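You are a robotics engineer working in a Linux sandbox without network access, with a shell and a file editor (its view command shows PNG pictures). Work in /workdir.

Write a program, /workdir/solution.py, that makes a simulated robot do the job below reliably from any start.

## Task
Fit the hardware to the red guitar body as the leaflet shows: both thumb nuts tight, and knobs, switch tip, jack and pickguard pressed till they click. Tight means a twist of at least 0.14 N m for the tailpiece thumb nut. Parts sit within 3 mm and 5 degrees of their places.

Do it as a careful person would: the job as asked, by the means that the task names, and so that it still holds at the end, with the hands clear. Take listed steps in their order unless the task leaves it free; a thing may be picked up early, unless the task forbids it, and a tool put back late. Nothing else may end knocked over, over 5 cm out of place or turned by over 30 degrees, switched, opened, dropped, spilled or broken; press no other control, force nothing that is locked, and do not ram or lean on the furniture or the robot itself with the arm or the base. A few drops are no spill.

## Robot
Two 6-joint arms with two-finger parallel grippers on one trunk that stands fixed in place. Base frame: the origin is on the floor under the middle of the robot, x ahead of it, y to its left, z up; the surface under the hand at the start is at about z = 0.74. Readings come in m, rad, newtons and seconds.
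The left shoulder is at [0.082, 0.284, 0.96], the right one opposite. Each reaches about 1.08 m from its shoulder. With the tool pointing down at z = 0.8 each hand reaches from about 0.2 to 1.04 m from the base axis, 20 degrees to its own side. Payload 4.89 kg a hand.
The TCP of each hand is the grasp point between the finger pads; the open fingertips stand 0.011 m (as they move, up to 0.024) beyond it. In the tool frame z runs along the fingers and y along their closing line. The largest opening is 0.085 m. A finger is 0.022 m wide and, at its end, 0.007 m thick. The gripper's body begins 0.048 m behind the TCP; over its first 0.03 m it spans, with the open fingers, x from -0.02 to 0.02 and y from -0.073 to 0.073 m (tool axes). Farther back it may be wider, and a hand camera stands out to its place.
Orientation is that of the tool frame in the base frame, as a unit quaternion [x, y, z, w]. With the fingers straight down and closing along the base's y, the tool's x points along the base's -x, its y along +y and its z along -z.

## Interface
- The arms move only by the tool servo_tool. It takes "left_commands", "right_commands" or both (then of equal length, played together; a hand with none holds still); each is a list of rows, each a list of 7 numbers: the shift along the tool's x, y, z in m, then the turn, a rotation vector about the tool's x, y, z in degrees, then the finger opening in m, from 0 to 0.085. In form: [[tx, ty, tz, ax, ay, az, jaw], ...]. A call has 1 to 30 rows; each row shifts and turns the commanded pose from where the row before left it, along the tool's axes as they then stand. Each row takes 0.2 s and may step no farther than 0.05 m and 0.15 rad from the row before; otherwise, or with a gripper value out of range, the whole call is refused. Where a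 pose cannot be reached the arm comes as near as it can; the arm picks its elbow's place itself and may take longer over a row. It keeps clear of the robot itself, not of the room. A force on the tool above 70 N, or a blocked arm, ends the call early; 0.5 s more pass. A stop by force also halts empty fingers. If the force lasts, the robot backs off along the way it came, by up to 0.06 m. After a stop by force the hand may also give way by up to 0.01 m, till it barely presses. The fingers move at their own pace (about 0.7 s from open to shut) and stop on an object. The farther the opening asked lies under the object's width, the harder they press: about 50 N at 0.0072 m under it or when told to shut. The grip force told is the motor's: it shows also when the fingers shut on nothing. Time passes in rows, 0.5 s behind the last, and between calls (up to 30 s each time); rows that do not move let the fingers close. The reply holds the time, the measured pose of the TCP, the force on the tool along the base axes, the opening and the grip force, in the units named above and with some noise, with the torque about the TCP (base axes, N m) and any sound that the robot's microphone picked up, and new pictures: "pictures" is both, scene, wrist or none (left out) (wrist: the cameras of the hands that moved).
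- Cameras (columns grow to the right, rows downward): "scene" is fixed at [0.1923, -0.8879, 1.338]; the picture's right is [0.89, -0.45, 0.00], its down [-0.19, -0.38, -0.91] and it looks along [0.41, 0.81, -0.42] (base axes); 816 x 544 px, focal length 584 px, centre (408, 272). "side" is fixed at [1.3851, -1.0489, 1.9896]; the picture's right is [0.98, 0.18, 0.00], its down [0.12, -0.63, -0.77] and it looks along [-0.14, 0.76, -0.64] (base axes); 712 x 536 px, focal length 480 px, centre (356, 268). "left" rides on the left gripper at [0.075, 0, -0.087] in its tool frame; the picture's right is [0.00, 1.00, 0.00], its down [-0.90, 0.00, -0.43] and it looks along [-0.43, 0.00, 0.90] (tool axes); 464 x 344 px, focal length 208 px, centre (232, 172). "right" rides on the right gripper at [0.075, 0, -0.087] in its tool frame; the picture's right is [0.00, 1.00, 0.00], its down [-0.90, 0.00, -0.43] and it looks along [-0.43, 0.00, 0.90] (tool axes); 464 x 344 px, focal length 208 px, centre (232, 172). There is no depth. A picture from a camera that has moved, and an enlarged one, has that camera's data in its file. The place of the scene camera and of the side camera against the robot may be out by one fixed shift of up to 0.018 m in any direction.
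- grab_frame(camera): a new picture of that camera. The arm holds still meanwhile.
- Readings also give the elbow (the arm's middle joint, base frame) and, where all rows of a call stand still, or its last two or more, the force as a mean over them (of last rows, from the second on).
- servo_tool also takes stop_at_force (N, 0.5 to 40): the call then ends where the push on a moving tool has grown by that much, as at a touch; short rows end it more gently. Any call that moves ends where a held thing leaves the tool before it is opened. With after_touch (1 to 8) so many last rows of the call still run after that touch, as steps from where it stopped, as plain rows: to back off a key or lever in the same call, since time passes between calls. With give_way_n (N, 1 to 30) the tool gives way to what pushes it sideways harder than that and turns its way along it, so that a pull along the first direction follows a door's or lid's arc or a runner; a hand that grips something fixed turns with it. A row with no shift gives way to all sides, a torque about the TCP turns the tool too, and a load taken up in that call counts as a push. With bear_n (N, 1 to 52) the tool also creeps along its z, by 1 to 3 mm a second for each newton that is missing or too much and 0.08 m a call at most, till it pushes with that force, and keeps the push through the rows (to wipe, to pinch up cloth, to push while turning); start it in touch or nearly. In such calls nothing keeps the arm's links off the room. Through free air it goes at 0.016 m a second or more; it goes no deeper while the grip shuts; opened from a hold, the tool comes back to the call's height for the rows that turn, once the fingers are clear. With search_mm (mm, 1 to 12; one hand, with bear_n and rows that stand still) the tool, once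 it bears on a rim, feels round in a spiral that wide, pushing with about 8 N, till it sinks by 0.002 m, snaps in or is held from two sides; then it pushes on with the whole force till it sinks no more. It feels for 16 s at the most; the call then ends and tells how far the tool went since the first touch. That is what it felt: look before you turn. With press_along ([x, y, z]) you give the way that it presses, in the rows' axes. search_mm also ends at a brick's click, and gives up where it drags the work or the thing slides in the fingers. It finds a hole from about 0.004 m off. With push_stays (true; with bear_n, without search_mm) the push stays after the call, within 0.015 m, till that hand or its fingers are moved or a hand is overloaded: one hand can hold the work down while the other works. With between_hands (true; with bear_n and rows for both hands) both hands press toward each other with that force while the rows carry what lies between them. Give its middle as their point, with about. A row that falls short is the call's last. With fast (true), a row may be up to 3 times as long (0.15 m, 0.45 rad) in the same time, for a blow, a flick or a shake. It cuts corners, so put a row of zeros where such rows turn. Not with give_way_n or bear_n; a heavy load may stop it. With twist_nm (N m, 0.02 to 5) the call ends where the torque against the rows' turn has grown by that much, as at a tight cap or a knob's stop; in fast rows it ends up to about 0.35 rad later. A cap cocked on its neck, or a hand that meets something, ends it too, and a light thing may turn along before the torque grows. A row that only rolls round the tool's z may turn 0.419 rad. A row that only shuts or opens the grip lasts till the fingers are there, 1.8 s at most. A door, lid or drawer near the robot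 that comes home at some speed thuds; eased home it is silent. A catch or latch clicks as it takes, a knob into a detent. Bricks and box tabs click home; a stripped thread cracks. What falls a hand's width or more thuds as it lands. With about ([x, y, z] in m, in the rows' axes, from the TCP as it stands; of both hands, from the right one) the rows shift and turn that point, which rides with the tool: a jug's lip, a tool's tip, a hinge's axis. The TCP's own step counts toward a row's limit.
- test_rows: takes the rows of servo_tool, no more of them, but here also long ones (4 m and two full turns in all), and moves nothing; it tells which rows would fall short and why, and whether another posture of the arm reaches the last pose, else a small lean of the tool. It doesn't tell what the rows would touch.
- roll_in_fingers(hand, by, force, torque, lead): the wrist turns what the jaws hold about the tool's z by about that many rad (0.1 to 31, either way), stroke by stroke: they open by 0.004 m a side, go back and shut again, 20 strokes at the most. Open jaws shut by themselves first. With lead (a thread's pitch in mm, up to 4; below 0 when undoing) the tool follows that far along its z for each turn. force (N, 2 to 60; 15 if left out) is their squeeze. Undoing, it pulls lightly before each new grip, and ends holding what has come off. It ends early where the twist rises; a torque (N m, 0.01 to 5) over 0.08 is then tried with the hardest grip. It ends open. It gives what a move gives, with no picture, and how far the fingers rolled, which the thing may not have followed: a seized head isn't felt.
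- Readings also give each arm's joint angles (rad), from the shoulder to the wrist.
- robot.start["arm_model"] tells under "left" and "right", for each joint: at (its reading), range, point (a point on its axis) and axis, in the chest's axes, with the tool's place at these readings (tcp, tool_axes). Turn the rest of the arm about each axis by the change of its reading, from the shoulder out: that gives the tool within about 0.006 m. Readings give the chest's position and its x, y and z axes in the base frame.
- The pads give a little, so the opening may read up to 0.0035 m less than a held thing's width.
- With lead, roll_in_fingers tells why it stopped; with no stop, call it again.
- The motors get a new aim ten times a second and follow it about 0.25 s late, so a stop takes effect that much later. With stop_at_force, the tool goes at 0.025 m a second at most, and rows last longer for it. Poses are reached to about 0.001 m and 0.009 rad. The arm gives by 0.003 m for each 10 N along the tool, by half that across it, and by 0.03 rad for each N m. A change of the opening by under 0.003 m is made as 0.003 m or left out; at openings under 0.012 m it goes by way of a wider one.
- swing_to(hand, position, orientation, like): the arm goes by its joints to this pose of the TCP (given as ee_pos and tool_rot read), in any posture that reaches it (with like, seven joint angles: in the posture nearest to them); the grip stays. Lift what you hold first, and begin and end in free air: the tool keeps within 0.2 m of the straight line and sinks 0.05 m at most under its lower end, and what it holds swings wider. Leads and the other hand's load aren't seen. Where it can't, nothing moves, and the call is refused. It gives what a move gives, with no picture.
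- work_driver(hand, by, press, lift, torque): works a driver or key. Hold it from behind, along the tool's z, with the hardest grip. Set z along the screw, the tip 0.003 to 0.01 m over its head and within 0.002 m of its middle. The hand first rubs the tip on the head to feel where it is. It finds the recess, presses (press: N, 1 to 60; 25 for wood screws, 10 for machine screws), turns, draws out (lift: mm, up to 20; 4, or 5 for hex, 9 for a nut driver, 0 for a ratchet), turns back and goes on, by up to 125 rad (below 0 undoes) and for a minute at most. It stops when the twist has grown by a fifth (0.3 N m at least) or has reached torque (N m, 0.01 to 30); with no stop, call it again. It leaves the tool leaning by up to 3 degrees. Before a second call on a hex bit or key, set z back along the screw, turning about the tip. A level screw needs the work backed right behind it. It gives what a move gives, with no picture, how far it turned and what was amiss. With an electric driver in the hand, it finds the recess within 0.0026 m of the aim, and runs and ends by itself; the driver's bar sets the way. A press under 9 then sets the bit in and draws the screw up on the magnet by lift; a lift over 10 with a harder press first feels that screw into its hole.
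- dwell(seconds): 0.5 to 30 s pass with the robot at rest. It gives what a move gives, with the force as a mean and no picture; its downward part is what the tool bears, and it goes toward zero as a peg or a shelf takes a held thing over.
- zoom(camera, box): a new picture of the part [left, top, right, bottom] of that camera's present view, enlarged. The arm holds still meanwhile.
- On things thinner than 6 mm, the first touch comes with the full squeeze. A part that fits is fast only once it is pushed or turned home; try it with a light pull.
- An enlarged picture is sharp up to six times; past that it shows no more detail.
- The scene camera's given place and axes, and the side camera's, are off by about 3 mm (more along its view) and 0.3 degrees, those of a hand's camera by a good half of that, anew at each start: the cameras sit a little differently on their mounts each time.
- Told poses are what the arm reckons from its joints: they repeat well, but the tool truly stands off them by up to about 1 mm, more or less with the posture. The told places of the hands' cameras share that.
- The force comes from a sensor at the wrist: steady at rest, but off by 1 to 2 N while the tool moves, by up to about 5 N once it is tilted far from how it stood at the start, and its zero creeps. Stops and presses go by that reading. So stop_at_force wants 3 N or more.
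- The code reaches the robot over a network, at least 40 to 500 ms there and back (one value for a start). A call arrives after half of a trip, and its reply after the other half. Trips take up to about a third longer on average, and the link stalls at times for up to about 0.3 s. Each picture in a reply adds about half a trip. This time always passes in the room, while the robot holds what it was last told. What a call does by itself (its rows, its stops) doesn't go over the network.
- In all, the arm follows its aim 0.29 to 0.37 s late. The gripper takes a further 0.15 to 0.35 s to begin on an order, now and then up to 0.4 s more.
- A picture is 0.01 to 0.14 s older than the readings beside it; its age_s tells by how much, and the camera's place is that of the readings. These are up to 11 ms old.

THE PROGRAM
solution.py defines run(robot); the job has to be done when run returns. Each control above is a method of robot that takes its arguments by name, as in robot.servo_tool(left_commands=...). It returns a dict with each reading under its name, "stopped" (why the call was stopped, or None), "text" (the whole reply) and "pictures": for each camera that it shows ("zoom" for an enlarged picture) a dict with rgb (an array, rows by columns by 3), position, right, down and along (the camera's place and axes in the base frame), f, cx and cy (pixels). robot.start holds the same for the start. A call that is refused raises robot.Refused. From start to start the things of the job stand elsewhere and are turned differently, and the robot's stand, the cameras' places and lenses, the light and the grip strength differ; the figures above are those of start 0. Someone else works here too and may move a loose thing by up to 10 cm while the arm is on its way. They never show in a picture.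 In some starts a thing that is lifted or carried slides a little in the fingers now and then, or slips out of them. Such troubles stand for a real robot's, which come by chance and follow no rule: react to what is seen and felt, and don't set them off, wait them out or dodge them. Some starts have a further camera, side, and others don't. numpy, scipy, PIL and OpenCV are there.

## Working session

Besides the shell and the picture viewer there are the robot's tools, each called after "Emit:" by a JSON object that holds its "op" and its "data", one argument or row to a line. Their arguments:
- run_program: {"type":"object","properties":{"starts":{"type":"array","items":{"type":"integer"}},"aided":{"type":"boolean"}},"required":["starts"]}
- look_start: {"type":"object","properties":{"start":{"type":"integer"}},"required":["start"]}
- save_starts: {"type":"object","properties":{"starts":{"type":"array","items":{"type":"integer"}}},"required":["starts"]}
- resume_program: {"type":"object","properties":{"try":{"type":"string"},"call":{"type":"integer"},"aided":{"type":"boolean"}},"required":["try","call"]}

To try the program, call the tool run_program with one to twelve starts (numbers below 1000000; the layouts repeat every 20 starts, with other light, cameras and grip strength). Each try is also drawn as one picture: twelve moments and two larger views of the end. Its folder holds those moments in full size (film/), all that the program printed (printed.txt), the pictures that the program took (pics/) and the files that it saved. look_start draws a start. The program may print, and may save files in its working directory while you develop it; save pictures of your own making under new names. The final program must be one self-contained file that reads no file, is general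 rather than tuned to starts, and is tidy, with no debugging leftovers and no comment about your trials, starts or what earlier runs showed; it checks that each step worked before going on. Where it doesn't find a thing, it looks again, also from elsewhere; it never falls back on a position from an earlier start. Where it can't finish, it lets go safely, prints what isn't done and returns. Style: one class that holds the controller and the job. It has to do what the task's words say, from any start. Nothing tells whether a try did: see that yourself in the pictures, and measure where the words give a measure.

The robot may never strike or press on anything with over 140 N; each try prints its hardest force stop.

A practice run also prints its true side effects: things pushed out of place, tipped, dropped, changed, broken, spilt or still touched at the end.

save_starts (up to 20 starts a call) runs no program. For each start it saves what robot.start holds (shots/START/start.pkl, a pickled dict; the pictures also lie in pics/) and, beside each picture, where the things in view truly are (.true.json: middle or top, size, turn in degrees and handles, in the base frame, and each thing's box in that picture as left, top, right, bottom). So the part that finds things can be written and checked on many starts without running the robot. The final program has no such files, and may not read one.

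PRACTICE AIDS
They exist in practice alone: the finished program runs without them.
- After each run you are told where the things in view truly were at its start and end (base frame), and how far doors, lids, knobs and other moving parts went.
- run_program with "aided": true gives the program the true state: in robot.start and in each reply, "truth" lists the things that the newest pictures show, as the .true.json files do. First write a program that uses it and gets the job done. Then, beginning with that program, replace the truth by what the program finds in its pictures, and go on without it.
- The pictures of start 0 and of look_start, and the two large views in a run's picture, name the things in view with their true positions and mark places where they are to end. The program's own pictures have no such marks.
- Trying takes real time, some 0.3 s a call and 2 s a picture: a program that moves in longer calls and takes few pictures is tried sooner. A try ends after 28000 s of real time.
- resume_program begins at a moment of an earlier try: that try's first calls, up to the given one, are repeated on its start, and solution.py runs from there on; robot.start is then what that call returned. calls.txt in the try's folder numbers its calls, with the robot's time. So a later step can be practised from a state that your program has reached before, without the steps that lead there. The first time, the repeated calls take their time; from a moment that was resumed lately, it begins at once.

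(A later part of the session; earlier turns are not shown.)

```bash
cd /workdir && ls && wc -l src/*.py dev/*.py && cat mk.sh && cat src/a_geom.py
```

```text
__pycache__
dev
mk.sh
pics
runs
shots
solution.py
src
start0
view
   192 src/a_geom.py
   151 src/b_draw.py
   265 src/c_parts.py
   267 src/d_robot.py
   100 src/e_fit.py
   326 src/f_find.py
   348 src/g_plan.py
   524 src/h_steps.py
   143 src/i_job.py
     4 src/z_run.py
    52 dev/base.py
    18 dev/bundle.py
    37 dev/collect.py
    40 dev/collect2.py
    40 dev/data.py
   139 dev/devbase.py
     6 dev/ed.py
    28 dev/fitbody.py
    65 dev/fitfing.py
    68 dev/fitparts.py
    27 dev/guard0.py
    45 dev/guard1.py
     4 dev/lib.py
   110 dev/m0.py
    13 dev/offl.py
   124 dev/old_a_geom.py
   114 dev/old_b_draw.py
    90 dev/old_d_fit.py
    34 dev/p1.py
    50 dev/pfit.py
    63 dev/rep.py
    11 dev/see.py
    18 dev/stat.py
    20 dev/t_plan.py
    15 dev/t_survey.py
    13 dev/truth.py
    39 dev/vis.py
    43 dev/x1.py
     2 dev/x2.py
    10 dev/x3.py
    18 dev/x4.py
     7 dev/y1.py
    14 dev/y2.py
     6 dev/y3.py
    12 dev/y4.py
  3715 total
#!/bin/bash
# usage: mk.sh [dev tail]
cd /workdir
if [ -n "$1" ]; then cat src/[a-y]_*.py dev/devbase.py dev/$1.py > solution.py; else cat src/*.py > solution.py; fi
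python3 -m py_compile solution.py && wc -l solution.py
"""Fits the hardware to the guitar body in the order of the leaflet.

Every part and the body have an edge model that is fitted to zoomed pictures
of the hand cameras. A part that lies badly is first pushed clear, set down
upright on the board or given to the other hand. Each part is measured again
in the fingers, lowered onto its place under force control, screwed down or
pressed till it clicks, and checked by eye before the next one is taken. At the
end the whole guitar is looked over once more.

Lengths are metres, except in the drawings of the parts, which are millimetres.
Poses are 4 x 4 matrices.
"""
import contextlib
import itertools
import re
from types import SimpleNamespace

import cv2
import numpy as np
from scipy import ndimage
from scipy.spatial import ConvexHull, cKDTree
from scipy.spatial.transform import Rotation

MM = 0.001
HANDS = ("left", "right")
SIDE = {"left": 1, "right": -1}
OTHER = {"left": "right", "right": "left"}
UP = np.array([0.0, 0.0, 1.0])
OPEN = 0.085
TABLE_HEIGHT = 0.74
UPRIGHT_REACH = 0.88
MAP_CORNER, MAP_SIZE = np.array([0.3, -0.8]), np.array([1000, 1600])
DETOUR = 6
PUSH = 0.04
THIN = 6 * MM
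NUT_TORQUE = 0.2
TAKER_LOOKS = ((0, 0.035, -0.09), (0, -0.035, -0.09), (0, 0, -0.04))
WINDOW, PROBES, LEVELS = 32, 50, 5
CLEAR, GOOD_FIT = 0.26, 0.63
TROUBLES = (RuntimeError, ValueError, IndexError)


# ---------------------------------------------------------------- geometry

def frame(position=(0, 0, 0), rotation=None):
    pose = np.eye(4)
    pose[:3, 3] = position
    if rotation is not None:
        pose[:3, :3] = rotation
    return pose


def spin(vector):
    return cv2.Rodrigues(np.array(vector, float))[0]


def rotvec(rotation):
    return Rotation.from_matrix(rotation).as_rotvec()


def turn(axis, degrees):
    return spin(np.radians(degrees) * np.eye(3)["xyz".index(axis)])


def place(pose, points):
    return np.asarray(points) @ pose[:3, :3].T + pose[:3, 3]


def inverse(pose):
    return frame(-pose[:3, :3].T @ pose[:3, 3], pose[:3, :3].T)


def shifted(pose, shift):
    return frame(pose[:3, 3] + shift, pose[:3, :3])


def unit(vectors):
    vectors = np.asarray(vectors, float)
    return vectors / np.maximum(np.linalg.norm(vectors, axis=-1, keepdims=True), 1e-12)


def angle(a, b):
    return np.degrees(np.arccos(np.clip(unit(a) @ unit(b), -1, 1)))


def aligning(a, b):
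    """The smallest rotation that takes direction a to direction b."""
    axis = np.cross(a, b)
    if np.linalg.norm(axis) < 1e-9:
        axis = np.cross(a, [0.6, 0.7, 0.4])
    return spin(unit(axis) * np.radians(angle(a, b)))


def levelled(pose):
    return frame(pose[:3, 3], aligning(pose[:3, 2], UP) @ pose[:3, :3])


def heading_of(direction):
    return np.degrees(np.arctan2(direction[1], direction[0]))


def pointing_down(yaw=0.0, tilt=0.0):
    """Tool axes with the fingers down, leant away from the camera's side by tilt."""
    return turn("z", yaw) @ turn("y", 180 - tilt)


def sphere_points(count):
    k = np.arange(count) + 0.5
    z, around = 1 - 2 * k / count, k * np.pi * (3 - np.sqrt(5))
    return np.c_[np.sqrt(1 - z * z) * np.cos(around), np.sqrt(1 - z * z) * np.sin(around), z]


SIGHTS = sphere_points(200)


def direction_layer(directions):
    """Sorts level directions into eight classes, opposite ones alike."""
    return np.rint(np.arctan2(directions[..., 1], directions[..., 0]) * 8 / np.pi).astype(int) % 8


def project(view, points):
    local = place(inverse(view.pose), points)
    return view.f * local[..., :2] / np.maximum(local[..., 2:], 1e-3) + view.centre


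def on_level(view, pixels, height):
    """Where the rays through these pixels meet the level plane at that height."""
    local = (np.asarray(pixels, float) - view.centre) / view.f
    rays = local @ view.pose[:3, :2].T + view.pose[:3, 2]
    return view.pose[:3, 3] + rays * (height - view.pose[2, 3]) / np.minimum(rays[..., 2:], -1e-3)


def sample(image, pixels):
    pixels = (pixels - 0.5).astype(np.float32)
    return cv2.remap(image, pixels[..., 0], pixels[..., 1], cv2.INTER_LINEAR,
                     borderMode=cv2.BORDER_REPLICATE).astype(np.float32)


def coloured(rgb, low, high):
    """Which pixels lie within bounds on hue, saturation and value."""
    hsv = cv2.cvtColor(rgb.astype(np.float32) / 255.01, cv2.COLOR_RGB2HSV)
    return ((hsv >= low) & (hsv <= high)).all(axis=2)


def cord_coloured(rgb):
    """Strong colours other than the browns of the table and the amber of the knobs."""
    return coloured(rgb, (0, 0.55, 0.2), (8, 1, 1)) | coloured(rgb, (44, 0.55, 0.2), (360, 1, 1))


def level_grid(low, high, spacing, height):
    return np.dstack(np.meshgrid(np.arange(low[0], high[0], spacing), np.arange(low[1], high[1], spacing), height))


def lattice(low, high, spacing):
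    axes = [np.linspace(a, b, int(np.ceil((b - a) / spacing)) + 1) for a, b in zip(low, high)]
    return np.stack(np.meshgrid(*axes), axis=-1).reshape(-1, len(axes))


def box_skin(low, high, spacing):
    grid = lattice(low, high, spacing)
    return grid[(np.isclose(grid, low) | np.isclose(grid, high)).any(axis=1)]


def in_boxes(points, boxes, margin=0.0):
    points = points[..., None, :]
    return ((points > boxes[:, 0] - margin) & (points < boxes[:, 1] + margin)).all(axis=-1).any(axis=-1)


def convex(corners):
    centre = (corners.min(axis=0) + corners.max(axis=0)) / 2
    return SimpleNamespace(corners=corners, centre=centre, radius=np.linalg.norm(corners - centre, axis=1).max(),
                           planes=np.unique(ConvexHull(corners).equations.round(7), axis=0))


def moved(pose, shape):
    normals = shape.planes[:, :3] @ pose[:3, :3].T
    return SimpleNamespace(centre=place(pose, shape.centre), radius=shape.radius,
                           planes=np.c_[normals, shape.planes[:, 3] - normals @ pose[:3, 3]])


def hidden(points, eye, shape, margin=0.0):
    """Which points a convex shape, grown by margin, hides from the eye."""
    rays, offset = unit(points - eye), shape.centre - eye
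    result = offset @ offset - (rays @ offset) ** 2 < (shape.radius + 2 * abs(margin)) ** 2
    normals, levels = shape.planes[:, :3], shape.planes[:, 3] - margin
    start = points[result] @ normals.T + levels
    rate = normals @ eye + levels - start
    cut = -start / np.where(np.abs(rate) < 1e-12, 1e-12, rate)
    enter = np.where(rate < 0, cut, 0.0).max(axis=1)
    leave = np.where(rate > -1e-12, cut, 1.0).min(axis=1)
    result[result] = np.maximum(enter, 0) < np.minimum(leave, 1)
    return result
```

```bash
cd /workdir && cat src/c_parts.py
```

```text
# ---------------------------------------------------------------- the guitar and its hardware
# The body's axes: x toward the neck, y away from the control cavity, z = 0 on its face.

BOARD_LEVEL, TABLE_LEVEL = -38 * MM, -47 * MM
BOARD_OUTLINE = oblong(800, 320, at=(11, -20))
FIXTURES = [(oblong(30, 29, at=(291, -45)), 13), *[(oblong(9, 25, at=(x, -119)), 17) for x in (310, 342)]]
BODY_OUTLINE = np.array([
    (-169, 0), (-165, -68), (-152, -102), (-130, -124), (-96, -130), (-48, -126), (0, -116), (48, -106),
    (136, -110), (156, -102), (161, -86), (143, -64), (146, -45), (172, -34), (174, -4), (172, 30),
    (186, 58), (189, 78), (160, 95), (132, 102), (88, 97), (48, 87), (24, 89), (-12, 102), (-52, 120),
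    (-84, 125), (-112, 122), (-136, 110), (-156, 84), (-167, 52)], float)
GUARD_OUTLINE = np.array([
    (-59.5, 17.4), (-58.9, 10.8), (-55.1, 3.6), (-50.2, -2.1), (-43.8, -6.8), (-35.2, -11.2), (-25.9, -14.7),
    (-15.3, -18.0), (-5.2, -20.3), (8.1, -22.5), (25.5, -24.0), (39.1, -23.8), (47.1, -22.9), (55.2, -21.0),
    (60.3, -17.7), (61.5, -13.8), (60.2, -7.2), (56.0, 4.4), (55.9, 14.8), (54.5, 19.2), (49.4, 22.3),
    (40.7, 23.8), (29.0, 24.4), (-2.5, 24.1), (-31.4, 24.6), (-45.1, 24.2), (-56.1, 22.0)])
STRINGS = (np.arange(6) - 2.5) * 10.22
SHAFTS, LEVER = (-45, -12, 21), 50


def body_drawing():
    pieces = [pocket(oblong(34.7, 84.6, 6.15, (x, 0))) for x in (-3.9, 86.2)]
    pieces += [pocket(oblong(114.5, 21.5, at=(-69.1, -89))), pocket(oblong(44, 51.9, at=(136.4, 0)), 3),
               mark(circle(16, (-142, -20)), 0), mark(circle(4.7, (44.2, -71.1)), 0),
               mark(circle(4.7, (104.3, -71.1)), 0)]
    for sign in (1, -1):
        post, stud = (-44, 37.05 * sign), (-88, 41.1 * sign)
        pieces += [mark(circle(16.4, post), 5.1), rod(3.7, 5.1, 14.7, post, sharp=()),
                   mark(circle(14.3, stud), 3.2), rod(5.9, 3.2, 21.3, stud, sharp=())]
    return pieces


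def board_drawing():
    level = BOARD_LEVEL / MM
    return [mark(BOARD_OUTLINE, level)] + [block(outline, level, level + height) for outline, height in FIXTURES]


def stand_drawing(height):
    """The leaflet on its stand, about the middle of its lower edge, up to a height on the page."""
    page = block(oblong(420, height, at=(0, height / 2)), -0.5, 0, sharp=(1,))
    if height < 297:
        page.edges = [tuple(column[1:] for column in page.edges[1])]
    return [placed(page, turn("x", 63), (0, 0, 3))]


def part_drawings():
    """Each kind of part upright about its middle, with its length along x."""
    case = oblong(84.4, 34.45, 6.65)
    pickup = [solid((-12.25, oblong(82, 32, 5.5)), (-10.5, case), (10, case), (12.25, oblong(83.2, 33.25, 6.05)),
                    sharp=(1, 3))] + [mark(circle(5.25, (x, 0)), 13.15) for x in STRINGS]
    bar = oblong(87, 13, 4)
    bridge = [solid((-6.5, bar), (1.4, bar), (2.4, oblong(85, 11, 3)), sharp=(0,))]
    bridge += [solid((2.4, oblong(9.05, 5.8, at=(x, 0))), (6.2, oblong(9.05, 0.3, at=(x, 0))), sharp=(0,))
               for x in STRINGS]
    bar, face = oblong(99.4, 17.5, 7.9), oblong(96.2, 14.3, 6.3)
    tailpiece = [solid((-5.6, face), (-4.1, bar), (4.2, bar), (5.7, face), sharp=(1,))]
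    guard = [block(GUARD_OUTLINE, 5.5, 8, sharp=(1,))]
    for sign in (1, -1):
        bridge += [mark(circle(4.15, (37.07 * sign, 0)), z, facing) for z, facing in ((2.4, 1), (-6.5, -1))]
        tailpiece += [mark(circle(6.35, (41 * sign, 0)), z, facing) for z, facing in ((5.7, 1), (-5.6, -1))]
        tailpiece += [placed(mark(circle(2.4, (x, -0.6 * sign), 8), 8.75), turn("x", 90 * sign)) for x in STRINGS]
        peg = (30 * sign, 0)
        guard += [mark(circle(5.85, peg), 8.4), rod(9, -1, 5.5, peg, sharp=(0,)), rod(4.8, -8.5, -1, peg, sharp=())]
    nut = [lathed((-5.5, 19.7), (-4.75, 21.2), (4.75, 21.2), (5.5, 19.7)),
           mark(circle(6.55), 5.5), mark(circle(6.55), -5.5, -1)]
    jack = [rod(15.8, -13.2, 4.4, sharp=(0,)), lathed((4.4, 30), (6.2, 32.15), (7.5, 19), sharp=(1,)),
            rod(17.1, 7.5, 13.45, sides=6), mark(circle(6.15), 13.45)]
    plate = [block(oblong(113, 21), -15.2, -1.2, sharp=(0,)), block(oblong(132.1, 29.3, 12.3), -1.2, 0, sharp=(1,)),
             rod(9.75, 0, 6.3, (LEVER, 0), sharp=(1,)), rod(3.2, 6.3, 13.1, (LEVER, 0), sharp=(1,))]
    plate += [rod(5.7, 2.4, 11.7, (x, 0), sharp=(1,)) for x in SHAFTS]
    knob = [lathed((-8, 20.6), (-7.1, 22.15), (-1.6, 22.4), (6.45, 20.2), (8, 17.15), sharp=(1, 4)),
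            mark(circle(6.2), -8, -1)]
    tip = [lathed((-7.85, 10.45), (-5.65, 11.8), (4.9, 11.8), (7.85, 6.15)), mark(circle(3.55), -7.85, -1)]
    plug = [rod(14.3, -14, 13), rod(12.5, -19, -14), rod(6.3, -49, -19, sharp=()), rod(7, 13, 22, sharp=())]
    return {"black pickup": pickup, "cream pickup": pickup, "bridge": bridge, "tailpiece": tailpiece,
            "thumb nut": nut, "jack": jack, "control plate": plate, "knob": knob, "switch tip": tip,
            "pickguard": guard, "patch plug": plug}


def pinch(rotation, middle, width, span, length=0.0, step=0.0, cost=0.0, offsets=(0,)):
    """Where the pads may close on a part: along the y of these axes, about middle.

    They meet it between the heights in span, over length along x; the second
    pad's place lies higher than the first's by step. The pads' middle may lie
    off the part's by any of the offsets.
    """
    patch = lattice((-length / 2, 0, span[0]), (length / 2, 0, span[1]), 2.0)
    return SimpleNamespace(pose=frame(np.array(middle) * MM, rotation), width=width * MM, cost=cost,
                           patches=[(patch + sign * step / 2 * UP) * MM for sign in (1, -1)], offsets=offsets)


def bar_pinches(width, span, places, thickness=None):
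    """Across a bar's sides and, for one that lies on its side, across its top and bottom."""
    pinches = [pinch(np.eye(3), (x, 0, 0), width, span, 24, cost=abs(x) / 25) for x in places]
    if thickness:
        low, high = thickness
        pinches += [pinch(turn("x", 90), (x, 0, (low + high) / 2), high - low, (2 - width / 2, width / 2 - 2), 24,
                          cost=2 + abs(x) / 25) for x in places]
    return pinches


def round_pinches(width, span, cost=0.0):
    return [pinch(turn("z", around), (0, 0, 0), width, span, cost=cost, offsets=(0, 3, -3, 6, -6))
            for around in range(0, 180, 15)]


def end_pinch(height, radius):
    """Across the two ends of a round part that lies on its side."""
    return [pinch(turn("x", 90), (0, 0, 0), height, (-radius, radius), 2 * radius, offsets=(0, 3, -3, 6, -6, 9, -9))]


def guard_pinches():
    """Across the pickguard's long edges, a little askew if need be, and across both its pegs."""
    pinches = [pinch(turn("z", 90), (0, 0, 0), 69, (-1, 5), cost=2)]
    for x, skew in itertools.product((-28, -20, -10, 0, 12, 25), range(-15, 16, 5)):
        curved = np.interp(min(x + 11, 30), *GUARD_OUTLINE[1:12].T)
        width, lean = 24.3 - curved, np.radians(skew)
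        pinches.append(pinch(turn("x", skew), (x, (24.3 + curved) / 2, 6.75),
                             width * np.cos(lean) + 2.5 * abs(np.sin(lean)), (-1, 1), 16,
                             width * np.sin(lean), abs(x - 10) / 25 + abs(skew) / 4))
    return pinches


def grip_row(pose, width, cost, approach=None, span=None):
    """The tool's pose and opening once the fingers are shut, and before, if they turn the part in shutting."""
    return pose, width, cost, pose if approach is None else approach, span or width


def guard_face_grips():
    """The pickguard mostly leans on one edge. These grips take the raised edge by its faces and swing it up."""
    for x, sign, slant, swing, side in itertools.product((-25, -10, 5, 20, 35), (1, -1), (0, 25, -25),
                                                         (0, 8, 16, 24), (0, 180)):
        edge = 24.3 if sign > 0 else np.interp(x, *GUARD_OUTLINE[1:15].T)
        axes = turn("z", slant) @ turn("x", 90 * sign) @ turn("z", side)
        pose = frame(np.array([x, edge - 14 * sign, 6.75]) * MM - fingertip_reach(0) * axes[:, 2], axes)
        hinge = frame((0, -24 * sign * MM, 6.75 * MM))
        span = 6 * MM + 2 * (abs(edge) + 24) * MM * np.sin(np.radians(swing))
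        yield grip_row(pose, 2.5 * MM, 3 + abs(x) / 40 + abs(slant) / 25 + swing / 12,
                       hinge @ frame(rotation=turn("x", swing * sign)) @ inverse(hinge) @ pose, span)


def pinch_grips(pinches, skin):
    """All tool poses, in the part's axes, in which the pads get a fair bite on it."""
    for spot in pinches:
        tip, boxes = fingertip_reach(spot.width), hand_boxes(spot.width + 1.6 * MM)[:7]
        for lean, side in itertools.product(range(0, 360, 15), (0, 180)):
            axes = turn("y", lean) @ turn("z", side)
            patches = [patch @ axes for patch in spot.patches]
            nearest = max(patch[:, 2].min() for patch in patches)
            shifts = np.array([(x * MM, 0, nearest + depth * MM - tip) for x in spot.offsets
                               for depth in (2, 2.7, 3.5, 4.5, 5.5, 7, 9, 12)])
            inside = [patch - shifts[:, None] for patch in patches]
            bites = np.min([np.minimum(np.minimum(tip - p[..., 2], 0.012 - np.abs(p[..., 0])),
                                       p[..., 2] - tip + 0.036).max(axis=1) for p in inside], axis=0)
            points = place(inverse(spot.pose), skin) @ axes
            points = points[(np.abs(points[:, 1]) > spot.width / 2 + 0.8 * MM) | (points[:, 2] < nearest - 0.03)]
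            struck = in_boxes(points[::3] - shifts[:, None], boxes).any(axis=1)
            for shift, bite in zip(shifts[~struck], bites[~struck]):
                if bite > 1.5 * MM:
                    yield grip_row(spot.pose @ frame(axes @ shift, axes), spot.width,
                                   spot.cost + 12 * MM / min(bite, 9 * MM) + abs(shift[0]) / 0.02)


def grip_table(kind):
    rows = [*pinch_grips(kind.pinches, kind.skin), *(guard_face_grips() if kind.name == "pickguard" else ())]
    return SimpleNamespace(**dict(zip(("pose", "width", "cost", "approach", "span"), map(np.array, zip(*rows)))))


def bar_attitudes(rolls, pitches, step, period):
    return np.array([turn("z", yaw) @ turn("y", pitch) @ turn("x", roll)
                     for roll, pitch, yaw in itertools.product(rolls, pitches, np.arange(0, period, step))])


def round_attitudes(count, spins=(0,)):
    return np.array([aligning(UP, axis) @ turn("z", around)
                     for axis in [UP, -UP, *sphere_points(count)] for around in spins])


def unlike(kind, one, other):
    """Whether two attitudes of a part differ clearly, its symmetries aside."""
    if kind.round:
        return all(angle(one @ same[:, 2], other[:, 2]) > 20 for same in kind.turns)
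    return all(np.trace((one @ same).T @ other) < 1 + 2 * np.cos(np.radians(20)) for same in kind.turns)


def shape_of(name, drawing, spacing=1.0, **traits):
    """All that is needed to look for a thing in pictures."""
    model = edge_model(drawing, spacing)
    corners = np.vstack([shape.corners for shape in model.solids.values()])
    radius = np.linalg.norm(corners, axis=1).max()
    shown = visible_edges(model, np.array([0.2, 0.2, 1]) * (0.25 + 3 * radius))
    traits = {"turns": [np.eye(3)], "round": False, "corners": corners, **traits}
    return SimpleNamespace(name=name, drawing=drawing, model=model, radius=radius, outlines={},
                           edge_length=model.length[shown].sum(), **traits)


def catalogue():
    """The kinds of loose thing.

    colour bounds hue, saturation and value; turns are a part's symmetries; rolls
    are the ways a long part mostly lies; entry is the way from the first touch
    to the seat; presses are the places along it for pushing it home; steady is
    the lean (degrees) from which it falls back upright; cocks weighs the risk
    of seating it with a leaning hand.
    """
    half = [np.eye(3), turn("z", 180)]
    white, places = ((0, 0, 0.62), (360, 0.25, 1)), (0, 10, -10, 20, -20)
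    pickup = dict(pinches=bar_pinches(34.3, (-10, 11.5), (0, 12, -12, 22, -22), (-12.25, 13)), turns=half,
                  rolls=(0, 90, 180), entry=14.5)
    hexagon = [pinch(turn("z", around), (0, 0, 0), 14.8, (8, 13.4), 6) for around in (0, 60, 120)]
    kinds = {
        "black pickup": dict(colour=((0, 0, 0), (360, 1, 0.54)), **pickup),
        "cream pickup": dict(colour=((15, 0.06, 0.55), (90, 0.5, 1)), **pickup),
        "bridge": dict(pinches=bar_pinches(13, (-6, 1.5), places, (-6.5, 6.3)), turns=half, rolls=(0, 90, 180),
                       entry=9.6, colour=((0, 0, 0), (360, 0.8, 1))),
        "tailpiece": dict(pinches=bar_pinches(17.6, (-5, 3.7), places, (-5.5, 5.5)), turns=half, rolls=(0, 90),
                          entry=18, upright_bias=0.14),
        "thumb nut": dict(pinches=round_pinches(21, (-4.7, 4.7)) + end_pinch(11, 6), round=True, entry=7, screws=True,
                          turns=[np.eye(3), turn("x", 180)], upright_bias=0, steady=30),
        "jack": dict(pinches=hexagon + round_pinches(32, (4.4, 6.4), 2) + round_pinches(15.7, (-13, 0), 2),
                     round=True, entry=18, clicks=True),
        "control plate": dict(pinches=bar_pinches(29.2, (-1.5, 0), (0, 15, -15, 30, -30), (-15.3, 13)),
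                              rolls=(0, 25, -25, 72, -72, 135, -135), entry=14),
        "knob": dict(pinches=round_pinches(22, (-7, 4)) + end_pinch(16, 5.5), round=True, entry=11, clicks=True,
                     steady=30, colour=((24, 0.42, 0.45), (56, 1, 1))),
        "switch tip": dict(pinches=round_pinches(11.8, (-5.6, 4.9)) + end_pinch(15.7, 2), round=True, entry=9,
                           clicks=True, cocks=8, colour=white),
        "pickguard": dict(pinches=guard_pinches(), rolls=(0, 16, -16, 32, -32, 50, -50, 180), entry=7.5, clicks=True,
                          presses=(0, 0.03, -0.03), colour=white),
        "patch plug": dict(pinches=[], round=True, colour=((0, 0.45, 0.2), (360, 1, 1)), upright_bias=0)}
    defaults = dict(clicks=False, screws=False, presses=(0,), steady=10, cocks=1, upright_bias=0.05,
                    colour=((0, 0, 0), (360, 0.55, 1)))
    for name, drawing in part_drawings().items():
        kind = kinds[name] = shape_of(name, drawing, **{**defaults, **kinds[name]})
        kind.skin = skin_of(kind.model)
        kind.press_points = at_height([(x, 0) for x in kind.presses], kind.corners[:, 2].max())
        kind.grips = grip_table(kind) if kind.pinches else None
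        if name == "patch plug":
            kind.likely = kind.possible = bar_attitudes((90,), (0,), 4, 360)
        elif kind.round:
            kind.likely = round_attitudes(60)
            kind.possible = round_attitudes(300, (0, 20, 40) if name == "jack" else (0,))
        else:
            kind.likely = bar_attitudes(kind.rolls, (0,), 4, 360 // len(kind.turns))
            kind.possible = bar_attitudes(range(0, 360, 15), (0, 11, -11, 22, -22), 3, 360 // len(kind.turns))
        kind.propped = kind.likely
        if not kind.round:
            leaning = bar_attitudes((0, 16, -16), (0, 11, -11, 20, -20), 4, 360 // len(kind.turns))
            kind.propped = np.vstack([kind.likely, leaning])
        kind.upright = kind.possible[kind.possible[:, 2, 2] > kind.possible[:, 2, 2].max() - 1e-4]
    return kinds


def leaflet():
    """The steps in their order: the kind of part and its seat, in the body's axes."""
    across, plate = turn("z", 90), np.array([-69.1, -89, 1.5])
    seats = [("black pickup", (-3.9, 0, -2.6), across), ("cream pickup", (86.2, 0, -2.6), across),
             ("bridge", (-44, 0, 11.8), across), ("tailpiece", (-88, 0, 9), across),
             ("thumb nut", (-88, 41.1, 20), None), ("thumb nut", (-88, -41.1, 20), None),
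             ("jack", (-142, -20, -4.5), None), ("control plate", plate, None)]
    seats += [("knob", plate + (x, 0, 10), None) for x in SHAFTS]
    seats += [("switch tip", plate + (LEVER, 0, 13.5), None), ("pickguard", (74.25, -71.1, 1), None)]
    return [(name, frame(np.array(position) * MM, rotation)) for name, position, rotation in seats]
```

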